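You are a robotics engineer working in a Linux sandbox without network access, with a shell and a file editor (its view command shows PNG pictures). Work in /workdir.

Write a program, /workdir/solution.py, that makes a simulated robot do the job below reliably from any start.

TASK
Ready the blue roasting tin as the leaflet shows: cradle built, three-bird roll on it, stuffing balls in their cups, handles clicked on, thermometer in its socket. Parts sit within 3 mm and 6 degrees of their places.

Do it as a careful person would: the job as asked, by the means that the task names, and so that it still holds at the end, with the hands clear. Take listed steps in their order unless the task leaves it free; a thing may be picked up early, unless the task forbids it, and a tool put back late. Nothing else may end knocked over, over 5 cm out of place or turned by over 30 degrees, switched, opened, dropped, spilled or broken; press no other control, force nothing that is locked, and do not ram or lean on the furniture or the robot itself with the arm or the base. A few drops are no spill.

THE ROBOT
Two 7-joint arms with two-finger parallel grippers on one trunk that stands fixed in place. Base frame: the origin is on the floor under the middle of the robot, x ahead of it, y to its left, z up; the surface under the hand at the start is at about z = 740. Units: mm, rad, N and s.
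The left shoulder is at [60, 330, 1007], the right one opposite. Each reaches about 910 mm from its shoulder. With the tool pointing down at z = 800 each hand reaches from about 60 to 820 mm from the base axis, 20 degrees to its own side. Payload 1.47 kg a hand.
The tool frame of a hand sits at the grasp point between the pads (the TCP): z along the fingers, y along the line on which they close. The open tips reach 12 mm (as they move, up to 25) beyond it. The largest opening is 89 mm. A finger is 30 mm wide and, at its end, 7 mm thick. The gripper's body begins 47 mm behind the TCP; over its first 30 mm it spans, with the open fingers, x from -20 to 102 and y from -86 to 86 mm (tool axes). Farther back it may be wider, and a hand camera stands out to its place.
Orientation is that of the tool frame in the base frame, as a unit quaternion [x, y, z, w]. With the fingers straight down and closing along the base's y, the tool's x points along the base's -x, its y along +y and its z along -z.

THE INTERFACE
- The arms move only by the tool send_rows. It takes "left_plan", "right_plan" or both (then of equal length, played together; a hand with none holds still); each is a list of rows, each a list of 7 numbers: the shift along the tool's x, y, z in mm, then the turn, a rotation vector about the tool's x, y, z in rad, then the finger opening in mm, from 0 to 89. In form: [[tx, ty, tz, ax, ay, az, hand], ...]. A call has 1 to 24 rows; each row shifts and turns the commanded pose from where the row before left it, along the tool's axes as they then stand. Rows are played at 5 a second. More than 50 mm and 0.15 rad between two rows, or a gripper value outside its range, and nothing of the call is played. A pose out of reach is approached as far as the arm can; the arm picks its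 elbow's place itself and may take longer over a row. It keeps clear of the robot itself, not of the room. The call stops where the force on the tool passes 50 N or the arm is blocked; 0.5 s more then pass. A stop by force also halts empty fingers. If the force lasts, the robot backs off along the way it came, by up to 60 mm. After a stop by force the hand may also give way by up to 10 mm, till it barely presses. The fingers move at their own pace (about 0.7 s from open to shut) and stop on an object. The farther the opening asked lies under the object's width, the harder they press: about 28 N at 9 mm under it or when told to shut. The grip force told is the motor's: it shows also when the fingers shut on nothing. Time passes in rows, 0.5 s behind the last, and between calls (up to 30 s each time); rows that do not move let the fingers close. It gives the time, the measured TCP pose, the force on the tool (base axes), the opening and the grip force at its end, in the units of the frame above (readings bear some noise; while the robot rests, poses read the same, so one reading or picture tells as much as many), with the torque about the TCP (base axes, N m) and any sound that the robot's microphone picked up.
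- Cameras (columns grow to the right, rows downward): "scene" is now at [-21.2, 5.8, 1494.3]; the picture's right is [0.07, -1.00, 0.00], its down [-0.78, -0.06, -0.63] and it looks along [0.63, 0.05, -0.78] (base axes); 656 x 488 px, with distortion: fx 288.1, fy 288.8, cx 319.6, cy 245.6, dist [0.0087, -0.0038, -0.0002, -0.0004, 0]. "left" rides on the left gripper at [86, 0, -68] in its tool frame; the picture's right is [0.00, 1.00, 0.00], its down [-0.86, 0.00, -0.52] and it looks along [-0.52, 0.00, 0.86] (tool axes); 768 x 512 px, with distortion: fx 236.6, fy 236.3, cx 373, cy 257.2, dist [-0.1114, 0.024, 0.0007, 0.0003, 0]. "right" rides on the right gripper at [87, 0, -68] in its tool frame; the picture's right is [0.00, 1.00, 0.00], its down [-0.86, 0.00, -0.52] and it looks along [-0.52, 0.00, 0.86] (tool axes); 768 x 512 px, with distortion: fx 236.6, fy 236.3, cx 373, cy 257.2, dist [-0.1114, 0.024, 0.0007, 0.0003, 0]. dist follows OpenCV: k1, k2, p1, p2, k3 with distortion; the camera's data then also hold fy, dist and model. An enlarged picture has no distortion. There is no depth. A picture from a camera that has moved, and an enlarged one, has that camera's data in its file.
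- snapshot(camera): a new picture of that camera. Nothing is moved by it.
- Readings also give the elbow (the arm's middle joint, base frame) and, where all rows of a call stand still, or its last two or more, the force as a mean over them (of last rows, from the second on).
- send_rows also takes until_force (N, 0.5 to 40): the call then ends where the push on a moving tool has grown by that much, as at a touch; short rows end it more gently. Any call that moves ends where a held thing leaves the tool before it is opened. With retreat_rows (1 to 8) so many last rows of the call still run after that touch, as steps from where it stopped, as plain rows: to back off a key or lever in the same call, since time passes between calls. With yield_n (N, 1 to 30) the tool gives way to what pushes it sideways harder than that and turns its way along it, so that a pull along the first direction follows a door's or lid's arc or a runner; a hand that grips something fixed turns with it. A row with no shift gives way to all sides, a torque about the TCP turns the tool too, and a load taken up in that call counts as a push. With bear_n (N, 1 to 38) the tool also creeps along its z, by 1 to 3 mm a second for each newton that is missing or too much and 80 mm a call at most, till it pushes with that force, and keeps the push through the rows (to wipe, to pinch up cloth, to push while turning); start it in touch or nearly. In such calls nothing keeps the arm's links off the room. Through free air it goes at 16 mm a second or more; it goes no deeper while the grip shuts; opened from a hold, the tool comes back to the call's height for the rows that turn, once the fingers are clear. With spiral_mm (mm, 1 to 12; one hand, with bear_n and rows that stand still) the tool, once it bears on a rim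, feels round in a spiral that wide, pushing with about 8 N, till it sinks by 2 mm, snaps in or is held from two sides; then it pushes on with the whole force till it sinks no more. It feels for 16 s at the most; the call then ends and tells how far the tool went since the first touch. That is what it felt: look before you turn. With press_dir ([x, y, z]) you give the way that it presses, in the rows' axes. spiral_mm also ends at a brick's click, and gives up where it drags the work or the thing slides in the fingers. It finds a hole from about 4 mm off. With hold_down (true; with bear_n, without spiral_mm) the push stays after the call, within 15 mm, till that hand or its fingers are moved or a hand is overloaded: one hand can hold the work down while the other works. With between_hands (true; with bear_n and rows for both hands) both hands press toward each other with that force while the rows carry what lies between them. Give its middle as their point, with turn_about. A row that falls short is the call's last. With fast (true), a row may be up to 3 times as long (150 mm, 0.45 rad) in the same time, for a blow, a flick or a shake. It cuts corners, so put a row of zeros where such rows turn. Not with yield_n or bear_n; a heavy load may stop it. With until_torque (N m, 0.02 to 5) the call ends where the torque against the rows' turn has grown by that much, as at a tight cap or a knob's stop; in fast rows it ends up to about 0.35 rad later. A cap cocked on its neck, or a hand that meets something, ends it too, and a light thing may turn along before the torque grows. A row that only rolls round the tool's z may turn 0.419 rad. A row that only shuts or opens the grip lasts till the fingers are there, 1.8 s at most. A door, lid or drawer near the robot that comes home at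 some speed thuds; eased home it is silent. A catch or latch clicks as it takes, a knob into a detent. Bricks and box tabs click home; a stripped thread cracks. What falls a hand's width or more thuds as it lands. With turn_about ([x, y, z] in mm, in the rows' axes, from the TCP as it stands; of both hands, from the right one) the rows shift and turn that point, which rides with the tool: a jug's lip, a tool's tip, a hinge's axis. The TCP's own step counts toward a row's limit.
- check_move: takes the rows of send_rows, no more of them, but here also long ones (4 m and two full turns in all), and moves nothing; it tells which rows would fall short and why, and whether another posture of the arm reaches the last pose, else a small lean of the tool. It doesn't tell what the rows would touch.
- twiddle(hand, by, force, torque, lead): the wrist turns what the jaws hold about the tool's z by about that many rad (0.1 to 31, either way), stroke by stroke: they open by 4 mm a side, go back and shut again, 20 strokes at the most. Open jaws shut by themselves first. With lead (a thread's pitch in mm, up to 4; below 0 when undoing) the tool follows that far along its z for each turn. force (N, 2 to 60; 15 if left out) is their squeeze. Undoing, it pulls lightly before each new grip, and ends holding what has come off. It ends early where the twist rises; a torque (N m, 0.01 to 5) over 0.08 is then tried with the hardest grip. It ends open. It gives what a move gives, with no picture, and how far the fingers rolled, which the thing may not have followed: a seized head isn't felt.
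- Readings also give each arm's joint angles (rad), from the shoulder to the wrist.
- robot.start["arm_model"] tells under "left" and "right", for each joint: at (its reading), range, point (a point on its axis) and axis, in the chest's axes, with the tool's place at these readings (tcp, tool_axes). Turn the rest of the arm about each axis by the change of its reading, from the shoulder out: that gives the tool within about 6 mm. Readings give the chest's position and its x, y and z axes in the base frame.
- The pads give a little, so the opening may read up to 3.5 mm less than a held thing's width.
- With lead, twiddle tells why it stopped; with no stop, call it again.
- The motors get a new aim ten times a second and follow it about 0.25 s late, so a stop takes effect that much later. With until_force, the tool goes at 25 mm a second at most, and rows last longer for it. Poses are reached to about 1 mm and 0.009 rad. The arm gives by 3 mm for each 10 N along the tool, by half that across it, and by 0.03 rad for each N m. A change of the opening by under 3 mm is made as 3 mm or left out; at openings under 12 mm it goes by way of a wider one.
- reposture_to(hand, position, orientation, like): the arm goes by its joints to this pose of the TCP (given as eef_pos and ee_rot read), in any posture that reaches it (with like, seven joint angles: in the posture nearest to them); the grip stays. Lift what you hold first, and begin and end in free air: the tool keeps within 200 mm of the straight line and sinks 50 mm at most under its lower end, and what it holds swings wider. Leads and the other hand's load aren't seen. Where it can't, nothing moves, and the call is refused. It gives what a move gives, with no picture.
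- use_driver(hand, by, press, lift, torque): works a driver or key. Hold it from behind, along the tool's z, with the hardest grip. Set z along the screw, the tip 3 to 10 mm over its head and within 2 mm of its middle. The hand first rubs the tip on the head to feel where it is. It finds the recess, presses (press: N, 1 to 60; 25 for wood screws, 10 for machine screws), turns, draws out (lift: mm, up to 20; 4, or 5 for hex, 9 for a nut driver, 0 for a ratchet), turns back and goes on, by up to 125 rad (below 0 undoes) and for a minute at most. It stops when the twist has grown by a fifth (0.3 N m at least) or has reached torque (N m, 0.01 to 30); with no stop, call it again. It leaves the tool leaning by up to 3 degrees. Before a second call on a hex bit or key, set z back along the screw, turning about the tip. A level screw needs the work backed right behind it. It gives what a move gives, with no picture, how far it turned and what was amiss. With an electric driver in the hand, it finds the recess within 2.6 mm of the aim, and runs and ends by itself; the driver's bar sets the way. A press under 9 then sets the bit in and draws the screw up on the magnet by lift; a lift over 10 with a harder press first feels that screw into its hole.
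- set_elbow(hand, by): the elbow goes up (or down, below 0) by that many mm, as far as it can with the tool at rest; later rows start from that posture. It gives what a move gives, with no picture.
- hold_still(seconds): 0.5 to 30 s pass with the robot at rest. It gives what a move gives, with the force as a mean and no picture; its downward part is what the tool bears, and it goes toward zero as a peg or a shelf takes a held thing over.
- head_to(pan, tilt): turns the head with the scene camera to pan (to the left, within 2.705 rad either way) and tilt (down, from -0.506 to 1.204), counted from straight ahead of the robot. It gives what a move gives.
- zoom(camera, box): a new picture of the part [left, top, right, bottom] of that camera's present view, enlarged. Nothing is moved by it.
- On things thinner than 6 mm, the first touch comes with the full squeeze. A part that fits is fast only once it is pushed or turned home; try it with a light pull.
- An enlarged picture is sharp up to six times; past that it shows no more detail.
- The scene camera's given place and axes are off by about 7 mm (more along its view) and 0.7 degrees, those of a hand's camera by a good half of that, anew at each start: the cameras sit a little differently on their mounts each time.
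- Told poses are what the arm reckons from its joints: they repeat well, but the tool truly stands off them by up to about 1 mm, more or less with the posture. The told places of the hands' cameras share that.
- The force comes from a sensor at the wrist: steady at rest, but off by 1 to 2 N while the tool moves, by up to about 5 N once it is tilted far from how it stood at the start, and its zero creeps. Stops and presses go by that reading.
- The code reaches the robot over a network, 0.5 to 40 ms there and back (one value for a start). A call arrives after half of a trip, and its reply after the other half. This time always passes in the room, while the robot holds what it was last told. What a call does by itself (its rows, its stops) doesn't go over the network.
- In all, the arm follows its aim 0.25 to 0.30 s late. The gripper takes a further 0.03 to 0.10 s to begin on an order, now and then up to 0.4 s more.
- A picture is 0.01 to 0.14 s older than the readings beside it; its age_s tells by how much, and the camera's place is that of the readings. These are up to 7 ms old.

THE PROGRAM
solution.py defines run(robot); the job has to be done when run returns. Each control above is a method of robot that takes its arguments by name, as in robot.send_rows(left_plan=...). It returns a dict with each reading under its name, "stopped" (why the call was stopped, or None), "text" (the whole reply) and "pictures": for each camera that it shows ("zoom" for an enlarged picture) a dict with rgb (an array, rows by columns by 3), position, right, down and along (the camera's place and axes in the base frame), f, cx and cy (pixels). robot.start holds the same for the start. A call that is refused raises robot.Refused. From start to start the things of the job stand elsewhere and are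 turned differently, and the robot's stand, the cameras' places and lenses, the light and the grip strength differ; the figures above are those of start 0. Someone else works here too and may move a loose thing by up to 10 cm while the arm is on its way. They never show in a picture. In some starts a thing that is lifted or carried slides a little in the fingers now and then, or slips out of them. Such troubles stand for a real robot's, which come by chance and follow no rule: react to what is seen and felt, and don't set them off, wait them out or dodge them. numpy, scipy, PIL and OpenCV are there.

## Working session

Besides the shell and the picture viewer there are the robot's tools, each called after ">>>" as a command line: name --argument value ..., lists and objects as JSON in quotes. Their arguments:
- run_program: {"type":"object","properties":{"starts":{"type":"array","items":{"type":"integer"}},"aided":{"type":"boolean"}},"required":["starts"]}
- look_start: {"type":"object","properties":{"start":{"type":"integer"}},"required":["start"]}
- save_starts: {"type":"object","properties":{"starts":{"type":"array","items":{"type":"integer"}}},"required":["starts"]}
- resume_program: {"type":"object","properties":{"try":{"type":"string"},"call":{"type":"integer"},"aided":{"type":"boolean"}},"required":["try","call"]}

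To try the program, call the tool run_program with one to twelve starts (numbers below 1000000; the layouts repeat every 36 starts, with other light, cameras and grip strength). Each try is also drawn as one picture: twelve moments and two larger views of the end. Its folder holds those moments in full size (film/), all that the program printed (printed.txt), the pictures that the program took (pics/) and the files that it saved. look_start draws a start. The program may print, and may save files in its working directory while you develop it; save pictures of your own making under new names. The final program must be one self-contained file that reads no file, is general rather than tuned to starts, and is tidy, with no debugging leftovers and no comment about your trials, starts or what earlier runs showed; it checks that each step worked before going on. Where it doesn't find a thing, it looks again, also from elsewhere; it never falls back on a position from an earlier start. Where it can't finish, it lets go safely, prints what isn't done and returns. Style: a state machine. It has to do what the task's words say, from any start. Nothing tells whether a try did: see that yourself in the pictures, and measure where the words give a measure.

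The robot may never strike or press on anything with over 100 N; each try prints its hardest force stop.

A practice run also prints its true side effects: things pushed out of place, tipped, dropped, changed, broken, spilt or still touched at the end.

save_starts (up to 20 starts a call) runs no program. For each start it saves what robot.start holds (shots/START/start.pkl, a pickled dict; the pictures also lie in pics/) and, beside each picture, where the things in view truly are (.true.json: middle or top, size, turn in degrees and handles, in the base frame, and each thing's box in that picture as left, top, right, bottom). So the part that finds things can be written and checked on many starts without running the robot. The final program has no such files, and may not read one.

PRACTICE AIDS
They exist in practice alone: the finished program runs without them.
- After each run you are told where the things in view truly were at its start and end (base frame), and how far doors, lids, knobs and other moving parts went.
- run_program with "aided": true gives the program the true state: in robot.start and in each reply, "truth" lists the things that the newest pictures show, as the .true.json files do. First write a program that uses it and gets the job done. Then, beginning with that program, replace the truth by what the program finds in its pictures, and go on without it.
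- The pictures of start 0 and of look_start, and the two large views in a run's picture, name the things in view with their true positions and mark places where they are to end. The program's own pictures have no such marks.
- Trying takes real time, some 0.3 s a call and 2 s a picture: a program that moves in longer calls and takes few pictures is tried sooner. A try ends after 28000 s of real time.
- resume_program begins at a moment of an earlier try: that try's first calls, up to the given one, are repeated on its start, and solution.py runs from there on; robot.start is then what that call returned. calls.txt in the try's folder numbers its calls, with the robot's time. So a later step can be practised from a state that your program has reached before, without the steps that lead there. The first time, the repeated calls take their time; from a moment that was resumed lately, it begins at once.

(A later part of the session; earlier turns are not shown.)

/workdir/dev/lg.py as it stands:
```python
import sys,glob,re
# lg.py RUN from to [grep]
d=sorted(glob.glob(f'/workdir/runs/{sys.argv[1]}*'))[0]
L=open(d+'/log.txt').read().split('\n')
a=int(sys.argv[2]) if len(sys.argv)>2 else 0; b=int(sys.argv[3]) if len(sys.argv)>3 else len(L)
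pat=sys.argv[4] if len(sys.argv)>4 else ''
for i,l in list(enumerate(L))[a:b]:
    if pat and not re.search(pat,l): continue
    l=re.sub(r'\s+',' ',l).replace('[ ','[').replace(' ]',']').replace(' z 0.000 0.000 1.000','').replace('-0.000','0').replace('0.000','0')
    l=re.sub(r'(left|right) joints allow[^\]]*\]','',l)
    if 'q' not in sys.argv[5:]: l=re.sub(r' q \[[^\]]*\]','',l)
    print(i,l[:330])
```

>>> run_program --starts '[0,1,2,5,7,9,11,12,16,17]'

```text
start 0: the program ran to its end; ended at 1849 s after 992 calls; force stops 0; side effects: none; picture: runs/040_start0/film.png
truly, at the start (base frame, mm): blue roasting tin middle [665.0, 60.0, 758.0], turned -90.0 degrees; cradle frame middle [574.0, 318.0, 791.0], turned -95.0 degrees; cradle frame middle [570.0, 270.0, 791.0], turned -95.0 degrees; cradle rod middle [710.0, 375.0, 759.0], turned -95.0 degrees; cradle rod middle [742.0, 372.0, 759.0], turned -95.0 degrees; cradle rod middle [774.0, 370.0, 759.0], turned -95.0 degrees; cradle rod middle [805.0, 367.0, 759.0], turned -95.0 degrees; cradle rod middle [837.0, 365.0, 759.0], turned -95.0 degrees; three-bird roll middle [734.0, -254.0, 772.0], turned -90.0 degrees; stuffing ball middle [621.0, -170.0, 759.0], turned 67.0 degrees; stuffing ball middle [471.0, -71.0, 755.0], turned -67.0 degrees; stuffing ball middle [434.0, -275.0, 755.0], turned 153.0 degrees; stuffing ball middle [603.0, -287.0, 759.0], turned -13.0 degrees; stuffing ball middle [508.0, -317.0, 755.0], turned 102.0 degrees; stuffing ball middle [846.0, -225.0, 755.0], turned -126.0 degrees; stuffing ball middle [453.0, -191.0, 755.0], turned -87.0 degrees
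truly, at the end (base frame, mm): blue roasting tin middle [665.0, 60.0, 758.0], turned -90.0 degrees; cradle frame middle [665.0, -35.0, 787.0], turned -90.0 degrees; cradle frame middle [665.0, 155.0, 787.0], turned -90.0 degrees; cradle rod middle [643.0, 60.0, 780.0], turned 90.0 degrees; cradle rod middle [687.0, 60.0, 780.0], turned -90.0 degrees; cradle rod middle [623.0, 60.0, 786.0], turned 90.0 degrees; cradle rod middle [666.0, 61.0, 770.0], turned 90.0 degrees; cradle rod middle [708.0, 60.0, 786.0], turned 90.0 degrees; three-bird roll middle [665.0, 58.0, 803.0], turned -90.0 degrees; stuffing ball middle [750.0, -38.0, 759.0], turned 69.0 degrees; stuffing ball middle [752.0, 26.0, 759.0], turned 38.0 degrees; stuffing ball middle [751.0, 159.0, 759.0], turned -172.0 degrees; stuffing ball middle [579.0, 28.0, 759.0], turned -28.0 degrees; stuffing ball middle [579.0, -38.0, 759.0], turned 111.0 degrees; stuffing ball middle [578.0, 159.0, 759.0], turned -142.0 degrees; stuffing ball middle [751.0, 93.0, 759.0], turned -27.0 degrees
setback in CHECK the rod doesn't sit right
setback in CHECK the rod doesn't sit right
slid roll [ 1.4  0.   0.4  0.   3.6 -0. ]

start 1: the program ran to its end; ended at 1220 s after 764 calls; force stops 0; side effects: none; picture: runs/040_start1/film.png
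truly, at the start (base frame, mm): blue roasting tin middle [434.0, 189.0, 758.0], turned -12.0 degrees; cradle frame middle [498.0, 417.0, 791.0], turned -82.0 degrees; cradle frame middle [504.0, 370.0, 791.0], turned -82.0 degrees; cradle rod middle [610.0, 471.0, 759.0], turned -96.0 degrees; cradle rod middle [642.0, 468.0, 759.0], turned -96.0 degrees; cradle rod middle [674.0, 465.0, 759.0], turned -96.0 degrees; cradle rod middle [706.0, 462.0, 759.0], turned -96.0 degrees; cradle rod middle [738.0, 459.0, 759.0], turned -96.0 degrees; three-bird roll middle [629.0, -140.0, 772.0], turned -90.0 degrees; stuffing ball middle [786.0, -183.0, 755.0], turned -148.0 degrees; stuffing ball middle [544.0, -127.0, 759.0], turned 73.0 degrees; stuffing ball middle [373.0, -216.0, 755.0], turned -140.0 degrees; stuffing ball middle [489.0, -175.0, 759.0], turned -142.0 degrees; stuffing ball middle [376.0, -47.0, 755.0], turned 86.0 degrees; stuffing ball middle [658.0, 39.0, 755.0], turned 41.0 degrees; stuffing ball middle [347.0, -139.0, 755.0], turned 57.0 degrees
truly, at the end (base frame, mm): blue roasting tin middle [434.0, 189.0, 758.0], turned -11.0 degrees; cradle frame middle [342.0, 208.0, 787.0], turned 168.0 degrees; cradle frame middle [528.0, 170.0, 787.0], turned 168.0 degrees; cradle rod middle [434.0, 189.0, 770.0], turned 168.0 degrees; cradle rod middle [429.0, 168.0, 780.0], turned 168.0 degrees; cradle rod middle [439.0, 211.0, 780.0], turned 168.0 degrees; cradle rod middle [424.0, 149.0, 786.0], turned 168.0 degrees; cradle rod middle [442.0, 230.0, 786.0], turned 168.0 degrees; three-bird roll middle [433.0, 190.0, 803.0], turned -12.0 degrees; stuffing ball middle [353.0, 292.0, 759.0], turned -2.0 degrees; stuffing ball middle [548.0, 254.0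, 759.0], turned -164.0 degrees; stuffing ball middle [418.0, 279.0, 759.0], turned -1.0 degrees; stuffing ball middle [482.0, 266.0, 759.0], turned -49.0 degrees; stuffing ball middle [449.0, 99.0, 759.0], turned 29.0 degrees; stuffing ball middle [514.0, 85.0, 759.0], turned -29.0 degrees; stuffing ball middle [385.0, 113.0, 759.0], turned 14.0 degrees
slid rod [ 0.1 -0.  -0.2  0.  -0.9  0. ]
slid roll [ 0.6  0.   1.5 -0.  -1.1  0. ]
setback in CHECK the ball doesn't sit right
setback in CHECK the thermometer doesn't sit right

start 2: the program ran to its end; ended at 1126 s after 715 calls; force stops 0; side effects: none; picture: runs/040_start2/film.png
truly, at the start (base frame, mm): blue roasting tin middle [565.0, 60.0, 758.0], turned -90.0 degrees; cradle frame middle [505.0, 301.0, 791.0], turned -86.0 degrees; cradle frame middle [509.0, 253.0, 791.0], turned -86.0 degrees; cradle rod middle [611.0, 355.0, 759.0], turned -85.0 degrees; cradle rod middle [643.0, 358.0, 759.0], turned -85.0 degrees; cradle rod middle [675.0, 361.0, 759.0], turned -85.0 degrees; cradle rod middle [707.0, 363.0, 759.0], turned -85.0 degrees; cradle rod middle [739.0, 366.0, 759.0], turned -85.0 degrees; three-bird roll middle [629.0, -240.0, 772.0], turned -90.0 degrees; stuffing ball middle [370.0, 68.0, 755.0], turned -7.0 degrees; stuffing ball middle [732.0, -185.0, 755.0], turned 10.0 degrees; stuffing ball middle [539.0, -215.0, 759.0], turned 94.0 degrees; stuffing ball middle [397.0, -317.0, 755.0], turned 36.0 degrees; stuffing ball middle [496.0, -306.0, 759.0], turned 38.0 degrees; stuffing ball middle [313.0, -100.0, 755.0], turned 112.0 degrees; stuffing ball middle [750.0, -302.0, 755.0], turned 52.0 degrees
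truly, at the end (base frame, mm): blue roasting tin middle [565.0, 60.0, 758.0], turned -90.0 degrees; cradle frame middle [566.0, 155.0, 787.0], turned -90.0 degrees; cradle frame middle [565.0, -35.0, 787.0], turned -90.0 degrees; cradle rod middle [565.0, 60.0, 770.0], turned -90.0 degrees; cradle rod middle [587.0, 60.0, 780.0], turned -90.0 degrees; cradle rod middle [543.0, 62.0, 780.0], turned -90.0 degrees; cradle rod middle [607.0, 61.0, 786.0], turned -90.0 degrees; cradle rod middle [523.0, 61.0, 786.0], turned -90.0 degrees; three-bird roll middle [565.0, 60.0, 803.0], turned -90.0 degrees; stuffing ball middle [652.0, 160.0, 759.0], turned 38.0 degrees; stuffing ball middle [650.0, 93.0, 759.0], turned -5.0 degrees; stuffing ball middle [651.0, 28.0, 759.0], turned 78.0 degrees; stuffing ball middle [479.0, 93.0, 759.0], turned 36.0 degrees; stuffing ball middle [480.0, -39.0, 759.0], turned 38.0 degrees; stuffing ball middle [480.0, 160.0, 759.0], turned 67.0 degrees; stuffing ball middle [652.0, -39.0, 759.0], turned 52.0 degrees
slid frame [-0.5  0.  -0.8 -0.  -0.7 -0. ]
slid frame [-0.3 -0.  -1.   0.  -0.8  0. ]
slid rod [ 0.9  0.  -0.4 -0.  -0.4 -0. ]
slid rod [ 0.1  0.  -0.9  0.   0.5  0. ]
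slid rod [ 0.7  0.  -0.6 -0.  -0.2 -0. ]

start 5: the program ran to its end; ended at 1283 s after 779 calls; force stops 0; side effects: none; picture: runs/040_start5/film.png
truly, at the start (base frame, mm): blue roasting tin middle [543.0, 64.0, 758.0], turned 90.0 degrees; cradle frame middle [503.0, 317.0, 791.0], turned -102.0 degrees; cradle frame middle [493.0, 270.0, 791.0], turned -102.0 degrees; cradle rod middle [607.0, 359.0, 759.0], turned -92.0 degrees; cradle rod middle [639.0, 358.0, 759.0], turned -92.0 degrees; cradle rod middle [671.0, 357.0, 759.0], turned -92.0 degrees; cradle rod middle [703.0, 355.0, 759.0], turned -92.0 degrees; cradle rod middle [735.0, 354.0, 759.0], turned -92.0 degrees; three-bird roll middle [633.0, -245.0, 772.0], turned -90.0 degrees; stuffing ball middle [336.0, -100.0, 755.0], turned -93.0 degrees; stuffing ball middle [342.0, -353.0, 755.0], turned -7.0 degrees; stuffing ball middle [515.0, -219.0, 759.0], turned -60.0 degrees; stuffing ball middle [474.0, -338.0, 759.0], turned 148.0 degrees; stuffing ball middle [383.0, -157.0, 755.0], turned 25.0 degrees; stuffing ball middle [310.0, -196.0, 755.0], turned 88.0 degrees; stuffing ball middle [773.0, -190.0, 755.0], turned 161.0 degrees
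truly, at the end (base frame, mm): blue roasting tin middle [543.0, 64.0, 758.0], turned 90.0 degrees; cradle frame middle [544.0, 159.0, 787.0], turned -90.0 degrees; cradle frame middle [542.0, -32.0, 787.0], turned -90.0 degrees; cradle rod middle [543.0, 65.0, 770.0], turned 90.0 degrees; cradle rod middle [565.0, 65.0, 780.0], turned 90.0 degrees; cradle rod middle [521.0, 65.0, 780.0], turned 90.0 degrees; cradle rod middle [585.0, 65.0, 786.0], turned 89.0 degrees; cradle rod middle [501.0, 66.0, 786.0], turned 90.0 degrees; three-bird roll middle [543.0, 63.0, 803.0], turned -90.0 degrees; stuffing ball middle [630.0, 162.0, 759.0], turned -35.0 degrees; stuffing ball middle [457.0, 32.0, 759.0], turned 0.0 degrees; stuffing ball middle [628.0, 31.0, 759.0], turned -75.0 degrees; stuffing ball middle [457.0, 164.0, 759.0], turned 179.0 degrees; stuffing ball middle [628.0, -35.0, 759.0], turned -4.0 degrees; stuffing ball middle [455.0, -34.0, 759.0], turned 162.0 degrees; stuffing ball middle [457.0, 97.0, 759.0], turned 145.0 degrees
slid rod [ 0.7  0.   0.8 -0.   0.3 -0. ]

start 7: the program ran to its end; ended at 1242 s after 755 calls; force stops 0; side effects: none; picture: runs/040_start7/film.png
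truly, at the start (base frame, mm): blue roasting tin middle [546.0, 175.0, 758.0], turned -2.0 degrees; cradle frame middle [548.0, 472.0, 791.0], turned -91.0 degrees; cradle frame middle [547.0, 424.0, 791.0], turned -91.0 degrees; cradle rod middle [655.0, 512.0, 759.0], turned -90.0 degrees; cradle rod middle [687.0, 512.0, 759.0], turned -90.0 degrees; cradle rod middle [719.0, 512.0, 759.0], turned -90.0 degrees; cradle rod middle [751.0, 512.0, 759.0], turned -90.0 degrees; cradle rod middle [783.0, 512.0, 759.0], turned -90.0 degrees; three-bird roll middle [679.0, -90.0, 772.0], turned -90.0 degrees; stuffing ball middle [776.0, 34.0, 755.0], turned -5.0 degrees; stuffing ball middle [594.0, -65.0, 759.0], turned 101.0 degrees; stuffing ball middle [384.0, -97.0, 755.0], turned -47.0 degrees; stuffing ball middle [345.0, -158.0, 755.0], turned -84.0 degrees; stuffing ball middle [787.0, -64.0, 755.0], turned -175.0 degrees; stuffing ball middle [825.0, -150.0, 755.0], turned -67.0 degrees; stuffing ball middle [437.0, -36.0, 755.0], turned -128.0 degrees
truly, at the end (base frame, mm): blue roasting tin middle [546.0, 175.0, 758.0], turned -2.0 degrees; cradle frame middle [451.0, 177.0, 787.0], turned 179.0 degrees; cradle frame middle [641.0, 172.0, 787.0], turned 178.0 degrees; cradle rod middle [545.0, 174.0, 770.0], turned 179.0 degrees; cradle rod middle [544.0, 153.0, 780.0], turned 179.0 degrees; cradle rod middle [546.0, 196.0, 780.0], turned 179.0 degrees; cradle rod middle [544.0, 133.0, 786.0], turned 178.0 degrees; cradle rod middle [547.0, 217.0, 786.0], turned 178.0 degrees; three-bird roll middle [546.0, 175.0, 803.0], turned -1.0 degrees; stuffing ball middle [515.0, 260.0, 759.0], turned -81.0 degrees; stuffing ball middle [643.0, 86.0,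 759.0], turned 40.0 degrees; stuffing ball middle [581.0, 260.0, 759.0], turned 101.0 degrees; stuffing ball middle [511.0, 90.0, 759.0], turned -116.0 degrees; stuffing ball middle [445.0, 92.0, 759.0], turned -102.0 degrees; stuffing ball middle [450.0, 263.0, 759.0], turned -68.0 degrees; stuffing ball middle [577.0, 89.0, 759.0], turned -174.0 degrees
slid rod [ 1.7 -0.   0.7 -0.  -1.2  0. ]
slid roll [-0.8  0.   1.1 -0.  -3.3  0. ]
setback in CHECK the roll doesn't sit right
setback in CHECK the ball doesn't sit right

start 9: the program ran to its end; ended at 1183 s after 728 calls; force stops 0; side effects: none; picture: runs/040_start9/film.png
truly, at the start (base frame, mm): blue roasting tin middle [488.0, 60.0, 758.0], turned 99.0 degrees; cradle frame middle [545.0, 309.0, 791.0], turned -90.0 degrees; cradle frame middle [545.0, 261.0, 791.0], turned -90.0 degrees; cradle rod middle [659.0, 340.0, 759.0], turned -94.0 degrees; cradle rod middle [691.0, 338.0, 759.0], turned -94.0 degrees; cradle rod middle [723.0, 335.0, 759.0], turned -94.0 degrees; cradle rod middle [755.0, 333.0, 759.0], turned -94.0 degrees; cradle rod middle [787.0, 331.0, 759.0], turned -94.0 degrees; three-bird roll middle [679.0, -240.0, 772.0], turned -90.0 degrees; stuffing ball middle [723.0, 30.0, 755.0], turned -119.0 degrees; stuffing ball middle [661.0, 34.0, 755.0], turned 154.0 degrees; stuffing ball middle [379.0, -206.0, 755.0], turned 24.0 degrees; stuffing ball middle [774.0, -290.0, 755.0], turned 18.0 degrees; stuffing ball middle [559.0, -275.0, 759.0], turned 9.0 degrees; stuffing ball middle [720.0, -86.0, 755.0], turned 5.0 degrees; stuffing ball middle [666.0, 110.0, 755.0], turned -24.0 degrees
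truly, at the end (base frame, mm): blue roasting tin middle [488.0, 60.0, 758.0], turned 99.0 degrees; cradle frame middle [504.0, -34.0, 787.0], turned -81.0 degrees; cradle frame middle [474.0, 154.0, 787.0], turned -81.0 degrees; cradle rod middle [489.0, 62.0, 770.0], turned 99.0 degrees; cradle rod middle [510.0, 64.0, 780.0], turned 99.0 degrees; cradle rod middle [467.0, 57.0, 780.0], turned 99.0 degrees; cradle rod middle [530.0, 68.0, 786.0], turned 99.0 degrees; cradle rod middle [448.0, 54.0, 786.0], turned 99.0 degrees; three-bird roll middle [489.0, 61.0, 803.0], turned -81.0 degrees; stuffing ball middle [408.0, 15.0, 759.0], turned -81.0 degrees; stuffing ball middle [567.0, 106.0, 759.0], turned 141.0 degrees; stuffing ball middle [578.0, 41.0, 759.0], turned 18.0 degrees; stuffing ball middle [419.0, -50.0, 759.0], turned 27.0 degrees; stuffing ball middle [589.0, -24.0, 759.0], turned 18.0 degrees; stuffing ball middle [398.0, 80.0, 759.0], turned -46.0 degrees; stuffing ball middle [557.0, 172.0, 759.0], turned 0.0 degrees
slid rod [-0.4 -0.  -1.  -0.  -0.5  0. ]
slid roll [ 0.3  0.  -0.4  0.  -0.9 -0. ]

start 11: the program ran to its end; ended at 1362 s after 817 calls; force stops 0; side effects: none; picture: runs/040_start11/film.png
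truly, at the start (base frame, mm): blue roasting tin middle [665.0, 110.0, 758.0], turned -90.0 degrees; cradle frame middle [606.0, 398.0, 791.0], turned -87.0 degrees; cradle frame middle [608.0, 350.0, 791.0], turned -87.0 degrees; cradle rod middle [709.0, 444.0, 759.0], turned -92.0 degrees; cradle rod middle [741.0, 443.0, 759.0], turned -92.0 degrees; cradle rod middle [773.0, 442.0, 759.0], turned -92.0 degrees; cradle rod middle [804.0, 441.0, 759.0], turned -92.0 degrees; cradle rod middle [836.0, 440.0, 759.0], turned -92.0 degrees; three-bird roll middle [729.0, -190.0, 772.0], turned -90.0 degrees; stuffing ball middle [444.0, 15.0, 755.0], turned -133.0 degrees; stuffing ball middle [440.0, -148.0, 755.0], turned -20.0 degrees; stuffing ball middle [507.0, -55.0, 755.0], turned 67.0 degrees; stuffing ball middle [479.0, 145.0, 755.0], turned -175.0 degrees; stuffing ball middle [646.0, -176.0, 759.0], turned -104.0 degrees; stuffing ball middle [849.0, -121.0, 755.0], turned -17.0 degrees; stuffing ball middle [835.0, -223.0, 755.0], turned -166.0 degrees
truly, at the end (base frame, mm): blue roasting tin middle [665.0, 110.0, 758.0], turned -90.0 degrees; cradle frame middle [665.0, 206.0, 787.0], turned -90.0 degrees; cradle frame middle [665.0, 15.0, 787.0], turned -90.0 degrees; cradle rod middle [687.0, 110.0, 780.0], turned -90.0 degrees; cradle rod middle [665.0, 111.0, 770.0], turned -90.0 degrees; cradle rod middle [643.0, 111.0, 780.0], turned -90.0 degrees; cradle rod middle [708.0, 110.0, 786.0], turned 90.0 degrees; cradle rod middle [623.0, 111.0, 786.0], turned -90.0 degrees; three-bird roll middle [665.0, 110.0, 803.0], turned -90.0 degrees; stuffing ball middle [750.0, 208.0, 759.0], turned -87.0 degrees; stuffing ball middle [581.0,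 12.0, 759.0], turned 37.0 degrees; stuffing ball middle [750.0, 143.0, 759.0], turned 110.0 degrees; stuffing ball middle [751.0, 78.0, 759.0], turned -55.0 degrees; stuffing ball middle [749.0, 12.0, 759.0], turned -113.0 degrees; stuffing ball middle [579.0, 209.0, 759.0], turned -17.0 degrees; stuffing ball middle [579.0, 143.0, 759.0], turned 179.0 degrees
setback in CHECK the thermometer doesn't sit right
setback in GRASP the ball isn't where it was
setback in GRASP the ball isn't where it was

start 12: the program ran to its end; ended at 1354 s after 827 calls; force stops 0; side effects: none; picture: runs/040_start12/film.png
truly, at the start (base frame, mm): blue roasting tin middle [565.0, 60.0, 758.0], turned -90.0 degrees; cradle frame middle [499.0, 305.0, 791.0], turned -76.0 degrees; cradle frame middle [510.0, 259.0, 791.0], turned -76.0 degrees; cradle rod middle [608.0, 389.0, 759.0], turned -98.0 degrees; cradle rod middle [640.0, 385.0, 759.0], turned -98.0 degrees; cradle rod middle [672.0, 380.0, 759.0], turned -98.0 degrees; cradle rod middle [703.0, 376.0, 759.0], turned -98.0 degrees; cradle rod middle [735.0, 371.0, 759.0], turned -98.0 degrees; three-bird roll middle [629.0, -240.0, 772.0], turned -90.0 degrees; stuffing ball middle [736.0, -144.0, 755.0], turned 82.0 degrees; stuffing ball middle [732.0, -214.0, 755.0], turned 58.0 degrees; stuffing ball middle [482.0, -314.0, 759.0], turned 108.0 degrees; stuffing ball middle [338.0, -50.0, 755.0], turned 91.0 degrees; stuffing ball middle [380.0, -370.0, 755.0], turned 115.0 degrees; stuffing ball middle [343.0, -142.0, 755.0], turned 49.0 degrees; stuffing ball middle [470.0, -219.0, 760.0], turned -32.0 degrees
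truly, at the end (base frame, mm): blue roasting tin middle [565.0, 60.0, 758.0], turned -90.0 degrees; cradle frame middle [565.0, 155.0, 787.0], turned -90.0 degrees; cradle frame middle [566.0, -35.0, 787.0], turned -90.0 degrees; cradle rod middle [523.0, 61.0, 786.0], turned 90.0 degrees; cradle rod middle [607.0, 61.0, 786.0], turned 90.0 degrees; cradle rod middle [566.0, 61.0, 770.0], turned 90.0 degrees; cradle rod middle [587.0, 61.0, 780.0], turned 90.0 degrees; cradle rod middle [544.0, 61.0, 780.0], turned 90.0 degrees; three-bird roll middle [565.0, 61.0, 803.0], turned -90.0 degrees; stuffing ball middle [648.0, 93.0, 759.0], turned 98.0 degrees; stuffing ball middle [651.0, 28.0, 759.0], turned 43.0 degrees; stuffing ball middle [651.0, -39.0, 759.0], turned 108.0 degrees; stuffing ball middle [650.0, 159.0, 759.0], turned 150.0 degrees; stuffing ball middle [481.0, 93.0, 759.0], turned 105.0 degrees; stuffing ball middle [480.0, -39.0, 759.0], turned 20.0 degrees; stuffing ball middle [478.0, 159.0, 759.0], turned -33.0 degrees
setback in DRAG the fingers met something on their way down
setback in DRAG the fingers met something on their way down

start 16: the program ran to its end; ended at 1559 s after 868 calls; force stops 0; side effects: none; picture: runs/040_start16/film.png
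truly, at the start (base frame, mm): blue roasting tin middle [582.0, 213.0, 758.0], turned -1.0 degrees; cradle frame middle [522.0, 419.0, 791.0], turned -90.0 degrees; cradle frame middle [522.0, 371.0, 791.0], turned -90.0 degrees; cradle rod middle [655.0, 477.0, 759.0], turned -88.0 degrees; cradle rod middle [687.0, 478.0, 759.0], turned -88.0 degrees; cradle rod middle [719.0, 480.0, 759.0], turned -88.0 degrees; cradle rod middle [751.0, 481.0, 759.0], turned -88.0 degrees; cradle rod middle [783.0, 483.0, 759.0], turned -88.0 degrees; three-bird roll middle [679.0, -140.0, 772.0], turned -90.0 degrees; stuffing ball middle [767.0, -8.0, 755.0], turned -134.0 degrees; stuffing ball middle [582.0, -109.0, 759.0], turned -105.0 degrees; stuffing ball middle [537.0, -212.0, 759.0], turned -51.0 degrees; stuffing ball middle [593.0, -58.0, 759.0], turned -6.0 degrees; stuffing ball middle [791.0, -93.0, 755.0], turned 125.0 degrees; stuffing ball middle [362.0, -130.0, 755.0], turned -167.0 degrees; stuffing ball middle [409.0, 42.0, 755.0], turned -132.0 degrees
truly, at the end (base frame, mm): blue roasting tin middle [582.0, 213.0, 758.0], turned -1.0 degrees; cradle frame middle [488.0, 216.0, 787.0], turned 178.0 degrees; cradle frame middle [677.0, 211.0, 787.0], turned 178.0 degrees; cradle rod middle [580.0, 213.0, 770.0], turned 178.0 degrees; cradle rod middle [581.0, 235.0, 780.0], turned 178.0 degrees; cradle rod middle [581.0, 191.0, 780.0], turned 178.0 degrees; cradle rod middle [580.0, 171.0, 786.0], turned 178.0 degrees; cradle rod middle [582.0, 254.0, 786.0], turned 178.0 degrees; three-bird roll middle [583.0, 213.0, 803.0], turned -2.0 degrees; stuffing ball middle [485.0, 302.0, 759.0], turned 161.0 degrees; stuffing ball middle [683.0, 297.0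, 759.0], turned -152.0 degrees; stuffing ball middle [552.0, 300.0, 759.0], turned -119.0 degrees; stuffing ball middle [678.0, 124.0, 759.0], turned -21.0 degrees; stuffing ball middle [481.0, 131.0, 759.0], turned -170.0 degrees; stuffing ball middle [617.0, 297.0, 759.0], turned -20.0 degrees; stuffing ball middle [613.0, 128.0, 759.0], turned -174.0 degrees
setback in CONFIRM there is no clear way for the arm
setback in LIFT the rod didn't come up
LOST rod [780. 483. 825.] 324
setback in CARRY the arm was stopped on its way
LOST rod [754. 457. 875.] 355
slid roll [-3.2 -0.   1.6 -0.   4.6  0. ]
setback in DRAG the handle isn't where it was

start 17: the program ran to its end; ended at 1091 s after 684 calls; force stops 0; side effects: none; picture: runs/040_start17/film.png
truly, at the start (base frame, mm): blue roasting tin middle [521.0, 152.0, 758.0], turned 172.0 degrees; cradle frame middle [485.0, 389.0, 791.0], turned -60.0 degrees; cradle frame middle [509.0, 347.0, 791.0], turned -60.0 degrees; cradle rod middle [609.0, 424.0, 759.0], turned -87.0 degrees; cradle rod middle [641.0, 425.0, 759.0], turned -87.0 degrees; cradle rod middle [673.0, 427.0, 759.0], turned -87.0 degrees; cradle rod middle [705.0, 428.0, 759.0], turned -87.0 degrees; cradle rod middle [737.0, 430.0, 759.0], turned -87.0 degrees; three-bird roll middle [629.0, -140.0, 772.0], turned -90.0 degrees; stuffing ball middle [373.0, -132.0, 755.0], turned 90.0 degrees; stuffing ball middle [548.0, -55.0, 759.0], turned -78.0 degrees; stuffing ball middle [560.0, -153.0, 759.0], turned 122.0 degrees; stuffing ball middle [474.0, -231.0, 759.0], turned 176.0 degrees; stuffing ball middle [295.0, -185.0, 755.0], turned -148.0 degrees; stuffing ball middle [724.0, -147.0, 755.0], turned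 -97.0 degrees; stuffing ball middle [415.0, -33.0, 755.0], turned -22.0 degrees
truly, at the end (base frame, mm): blue roasting tin middle [521.0, 152.0, 758.0], turned 172.0 degrees; cradle frame middle [427.0, 165.0, 787.0], turned 172.0 degrees; cradle frame middle [615.0, 138.0, 787.0], turned 172.0 degrees; cradle rod middle [521.0, 152.0, 770.0], turned 172.0 degrees; cradle rod middle [518.0, 130.0, 780.0], turned 172.0 degrees; cradle rod middle [524.0, 174.0, 780.0], turned 172.0 degrees; cradle rod middle [515.0, 110.0, 786.0], turned 172.0 degrees; cradle rod middle [525.0, 193.0, 786.0], turned 172.0 degrees; three-bird roll middle [520.0, 152.0, 803.0], turned -8.0 degrees; stuffing ball middle [565.0, 233.0, 759.0], turned -128.0 degrees; stuffing ball middle [606.0, 54.0, 759.0], turned 80.0 degrees; stuffing ball middle [630.0, 222.0, 759.0], turned 70.0 degrees; stuffing ball middle [434.0, 251.0, 759.0], turned -101.0 degrees; stuffing ball middle [411.0, 81.0, 759.0], turned 145.0 degrees; stuffing ball middle [475.0, 72.0, 759.0], turned -29.0 degrees; stuffing ball middle [542.0, 63.0, 759.0], turned -74.0 degrees
slid rod [ 0.8  0.  -1.1 -0.  -0.5 -0. ]
slid rod [ 0.5 -0.  -1.4 -0.  -0.4  0. ]
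slid rod [ 0.4  0.  -1.  -0.  -0.  -0. ]
slid rod [ 1.1 -0.   0.6 -0.  -0.4 -0. ]
slid roll [ 0.4  0.   0.7 -0.  -0.8  0. ]
```

```bash
cd /workdir && cp -r src /tmp/src_040; python3 dev/lg.py 040_start12 0 9999 "fit ball \((64[6-9]|65[0-3]).[0-9] 9|placed ball" | cut -c1-130 | tail -32; for s in 0 1 2 5 7 9 11 12 16 17; do echo $s $(grep "^click" runs/040_start$s/log.txt | tr '\n' ' ') $(grep "placed thermo" runs/040_start$s/log.txt | tr -s ' ' | cut -c19-42| tr '\n' ' '); done
```

```text
934 placed ball [-0.45 -0.2 -0.32 0. 0. 0.]
1005 placed ball [0.54 -0.2 0.43 0. 0. 0.]
1069  fit ball (649.5 94.1 759.3 yaw -89.7) moved [-0.17 0.52 -0.01 0. 0. 0.] proof 0.98
1070 placed ball [-0.17 0.52 -0.01 0. 0. 0.]
1137 placed ball [0.94 1.42 0.42 0. 0. 0.]
1218 placed ball [-0.44 -0.57 0.47 0. 0. 0.]
1277 placed ball [0.47 -0.76 0.78 0. 0. 0.]
1344 placed ball [0.25 -1.81 0.74 0. 0. 0.]
1403 placed ball [-0.24 -2.04 0.47 0. 0. 0.]
1419 placed ball [0.21 -0.06 -0.16 0. 0. 0.]
1421 placed ball [0.23 -3.23 0.07 0. 0. 0.]
1422  fit ball (649.0 94.2 759.5 yaw -89.9) moved [-0.09 -0.96 0.16 0. 0. 0.] proof 1.0
1423 placed ball [-0.09 -0.96 0.16 0. 0. 0.]
1425 placed ball [-1.56 -1.31 0.38 0. 0. 0.]
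1427 placed ball [-0.73 -0.2 -0.21 0. 0. 0.]
1429 placed ball [0.03 0.14 0.52 0. 0. 0.]
1500 placed ball [1.14 -1.54 0.92 0. 0. 0.]
2166 placed ball [0.26 0.04 -0.36 0. 0. 0.]
2168 placed ball [1.2 -3.28 -0.1 0. 0. 0.]
2169  fit ball (649.5 94.0 759.1 yaw -89.9) moved [-0.01 -0.69 -0.16 0. 0. 0.] proof 1.0
2170 placed ball [-0.01 -0.69 -0.16 0. 0. 0.]
2172 placed ball [-1.14 -1.79 -0.17 0. 0. 0.]
2174 placed ball [-0.67 -0.1 -0.21 0. 0. 0.]
2176 placed ball [0.14 0.23 0.39 0. 0. 0.]
2243 placed ball [0.84 0.68 0.83 0. 0. 0.]
0 click True -7.71 click True -7.85 [0.85 0.24 0. 0. 0. 0.
1 click True -8.91 click True -8.26 [-2.42 0.18 0. 0. 0. 0. [0. 0.03 0. 0. 0. 0. ]
2 click True -9.0 click True -8.05 [-0.9 0.21 0. 0. 0. 0.
5 click True -9.28 click True -8.75 [-1.55 0.51 0. 0. 0. 0.
7 click True -8.7 click True -8.29 [0.28 0.74 0. 0. 0. 0.
9 click True -9.01 click True -8.12 [-0.49 -0.5 0. 0. 0. 0.
11 click True -8.56 click True -9.43 [ 2.36 -1.21 0. 0. 0. 0 [ 0.34 -0.31 0. 0. 0. 0
12 click True -9.69 click True -7.9 [-0.59 0.33 0. 0. 0. 0.
16 click True -8.55 click True -8.59 [ 0.97 -0.29 0. 0. 0. 0
17 click True -8.99 click True -9.31 [-0.13 0.55 0. 0. 0. 0.
```

```bash
cd /workdir && n=$(grep -n "SETBACK the fingers met" runs/040_start12/log.txt | head -1 | cut -d: -f1); python3 dev/lg.py 040_start12 $((n-22)) $((n+2)) | grep -v "play \|zoom\|checkpoint" | cut -c1-250; n=$(grep -n "SETBACK the fingers met" runs/040_start12/log.txt | tail -1 | cut -d: -f1); python3 dev/lg.py 040_start12 $((n-16)) $((n+2)) | grep -v "play \|zoom\|checkpoint" | cut -c1-250;  python3 dev/lg.py 040_start12 0 9999 "^move .* handle" | cut -c1-200
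```

```text
1627  l t 967.2 [361.31 446.95 814.96] e [-0.77 0.03 0.25 -0.11 0.11 0.19] F [-1.8 2.8 0.4] M [-0.35 -0.24 -0.13] gap 0.0 22.8 
1629  fit handle (380.2 477.4 748.5 yaw 13.3 z -0.002 0.008 1.000) moved [-0.28 -2.15 0.99 -0.5 -0.02 -0.32] proof 0.86
1630  fit handle (380.2 477.3 748.5 yaw 13.3 z -0.007 0.029 1.000) moved [-0.28 -2.19 1. -1.69 -0.01 -0.32] proof 0.87
1631 == DRAG
1633  l t 971.4 [370.56 447.76 817.27] e [-0.21 0.15 0.03 0.17 -0.07 0.05] F [-2. 3. 0.3] M [-0.36 -0.26 -0.14] gap 0.0 22.9 
1635  l t 974.0 [379.02 448.28 819.97] e [-0.36 0.52 -0.54 -0.2 -0.01 -0.21] F [-1.9 2.8 0.2] M [-0.33 -0.24 -0.14] gap 0.0 22.8 
1637  l t 976.5 [388.56 448.95 821.71] e [0.1 -0.28 -0.49 -0.09 -0.14 -0.03] F [-1.9 2.8 0.3] M [-0.34 -0.23 -0.14] gap 0.0 22.6 
1639  l t 978.3 [382.16 474.55 795.01] e [-0.11 0.24 -0.95 -0.11 -0.1 -0.11] F [-1.8 2.6 0.3] M [-0.32 -0.23 -0.12] gap 0.0 22.7 
1641  fit handle (379.4 478.6 748.5 yaw 12.9 z -0.002 0.008 1.000) moved [-0.48 1.35 0. 0. -0. -0.42] proof 0.79
1643  l t 981.2 [377.76 492.35 775.21] e [0.48 0.12 -5.97 -0.11 -0.1 -0.11] F [-1.9 2.3 0.] M [-0.35 -0.22 -0.11] gap 0.0 22.6 stopped in row 11 (left hand): the force on the tool changed by as much as was asked; the 
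1645  l t 983.2 [388.46 449.85 821.51] e [-0.4 -0.12 0.28 -0.09 -0.14 -0.03] F [-1.8 3. 0.2] M [-0.36 -0.23 -0.12] gap 0.0 22.2 
1646 SETBACK the fingers met something on their way down
1647 == RECOVER
1682  l t 1007.7 [388.26 449.25 821.41] e [0.16 -0.06 -0.02 -0.03 0.02 0.06] F [-1.9 2.8 0.2] M [-0.34 -0.24 -0.13] gap 0.0 22.7 
1684  fit handle (379.9 477.2 748.9 yaw 13.7 z 0.006 -0.001 1.000) moved [-0.31 -0.09 0.37 0.66 0.32 0.38] proof 0.83
1685  fit handle (379.9 477.2 748.9 yaw 13.7 z 0.009 -0.012 1.000) moved [-0.3 -0.06 0.37 1.32 0.36 0.38] proof 0.83
1686 == DRAG
1688  l t 1011.3 [382.66 475.15 794.31] e [-0.48 -0.61 -0.07 0. 0.06 -0.01] F [-1.8 2.6 0.3] M [-0.33 -0.23 -0.12] gap 0.0 23.2 
1690  fit handle (380.0 477.6 748.9 yaw 14.1 z 0.006 -0.001 1.000) moved [0.2 0.36 0. -0. -0. 0.4] proof 0.81
1692  l t 1014.2 [377.96 492.55 775.51] e [-0.17 -0.26 -6.03 0. 0.06 -0.01] F [-1.7 2.3 0.5] M [-0.35 -0.21 -0.12] gap 0.0 22.4 stopped in row 11 (left hand): the force on the tool changed by as much as was asked; the 
1694  l t 1016.2 [388.66 449.45 821.81] e [-0.46 -0.34 -0.19 0.04 0.08 0.05] F [-1.7 2.9 0.3] M [-0.35 -0.21 -0.11] gap 0.0 22.7 
1695 SETBACK the fingers met something on their way down
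1696 == RECOVER
1503 move left handle (500.6 389.5 771.0 yaw -17.4 z -0.326 0.102 -0.940) -> (556.0 -34.7 856.2 yaw 179.8 z 0.342 -0.001 -0.940) True
1615 move left handle (350.7 494.2 764.8 yaw 13.6 z -0.163 0.675 -0.719) -> (385.2 442.2 764.8 yaw 13.6 z -0.163 0.675 -0.719) False
1671 move left handle (377.1 496.7 771.2 yaw -115.5 z -0.160 0.676 -0.719) -> (367.4 414.8 771.2 yaw -115.5 z -0.160 0.676 -0.719) False
1720 move left handle (376.7 496.5 771.2 yaw -115.1 z -0.164 0.675 -0.719) -> (367.6 414.5 771.2 yaw -115.1 z -0.164 0.675 -0.719) False
1769 move left handle (382.8 439.6 770.1 yaw 45.8 z -0.144 0.430 -0.891) -> (422.2 367.2 770.1 yaw 45.8 z -0.144 0.430 -0.891) False
1812 move left handle (445.0 372.9 772.1 yaw -105.1 z 0.045 0.168 -0.985) -> (569.3 156.0 857.3 yaw -0.1 z -0.174 0 -0.985) True
1878 move left handle (340.3 140.1 774.0 yaw -29.8 z -0.001 -0.001 -1.000) -> (565.0 156.0 857.7 yaw -0.1 z 0 0 -1.000) True
```

```bash
cd /workdir; ls; wc -l src/*.py; ls runs 2>/dev/null | tail -5; ls dev
```

```text
build.py
dev
m1.png
m2.png
mont.py
pics
runs
shots
solution.py
src
start0
    82 src/10_geom.py
    47 src/15_dev.py
   128 src/20_shape.py
   128 src/25_parts.py
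   166 src/27_kinds.py
   210 src/30_picture.py
   205 src/35_find.py
   148 src/40_arm.py
   185 src/50_hand.py
   260 src/60_world.py
   306 src/70_plan.py
   589 src/80_job.py
  2454 total
040_start17
040_start2
040_start5
040_start7
040_start9
camoff.py
cams.pkl
cat.py
ed.py
errs.py
errs2.py
findtest.py
fingfit.py
fit_frame.py
fit_rest.py
fit_tin.py
fit_tin2.py
fit_tin3.py
fits.py
fk.py
grasps.py
layouts.pkl
lg.py
mkresume.py
mkworld.py
mount13L.npy
mount13R.npy
mount2L.npy
parfit.py
pinches.py
plantest.py
plantest2.py
sheet.py
srch.py
swivel.py
synth.py
tinset.pkl
tinset.py
track.py
u.py
v.py
why.py
world0.pkl
world1.pkl
world10.pkl
world3.pkl
world4.pkl
world5.pkl
world6.pkl
world7.pkl
world8.pkl
world9.pkl
x_base.py
x_drop.py
x_elbow.py
x_fing.py
x_fix.py
x_handle.py
x_pinch.py
x_resume.py
x_roll.py
x_slide.py
x_survey.py
```

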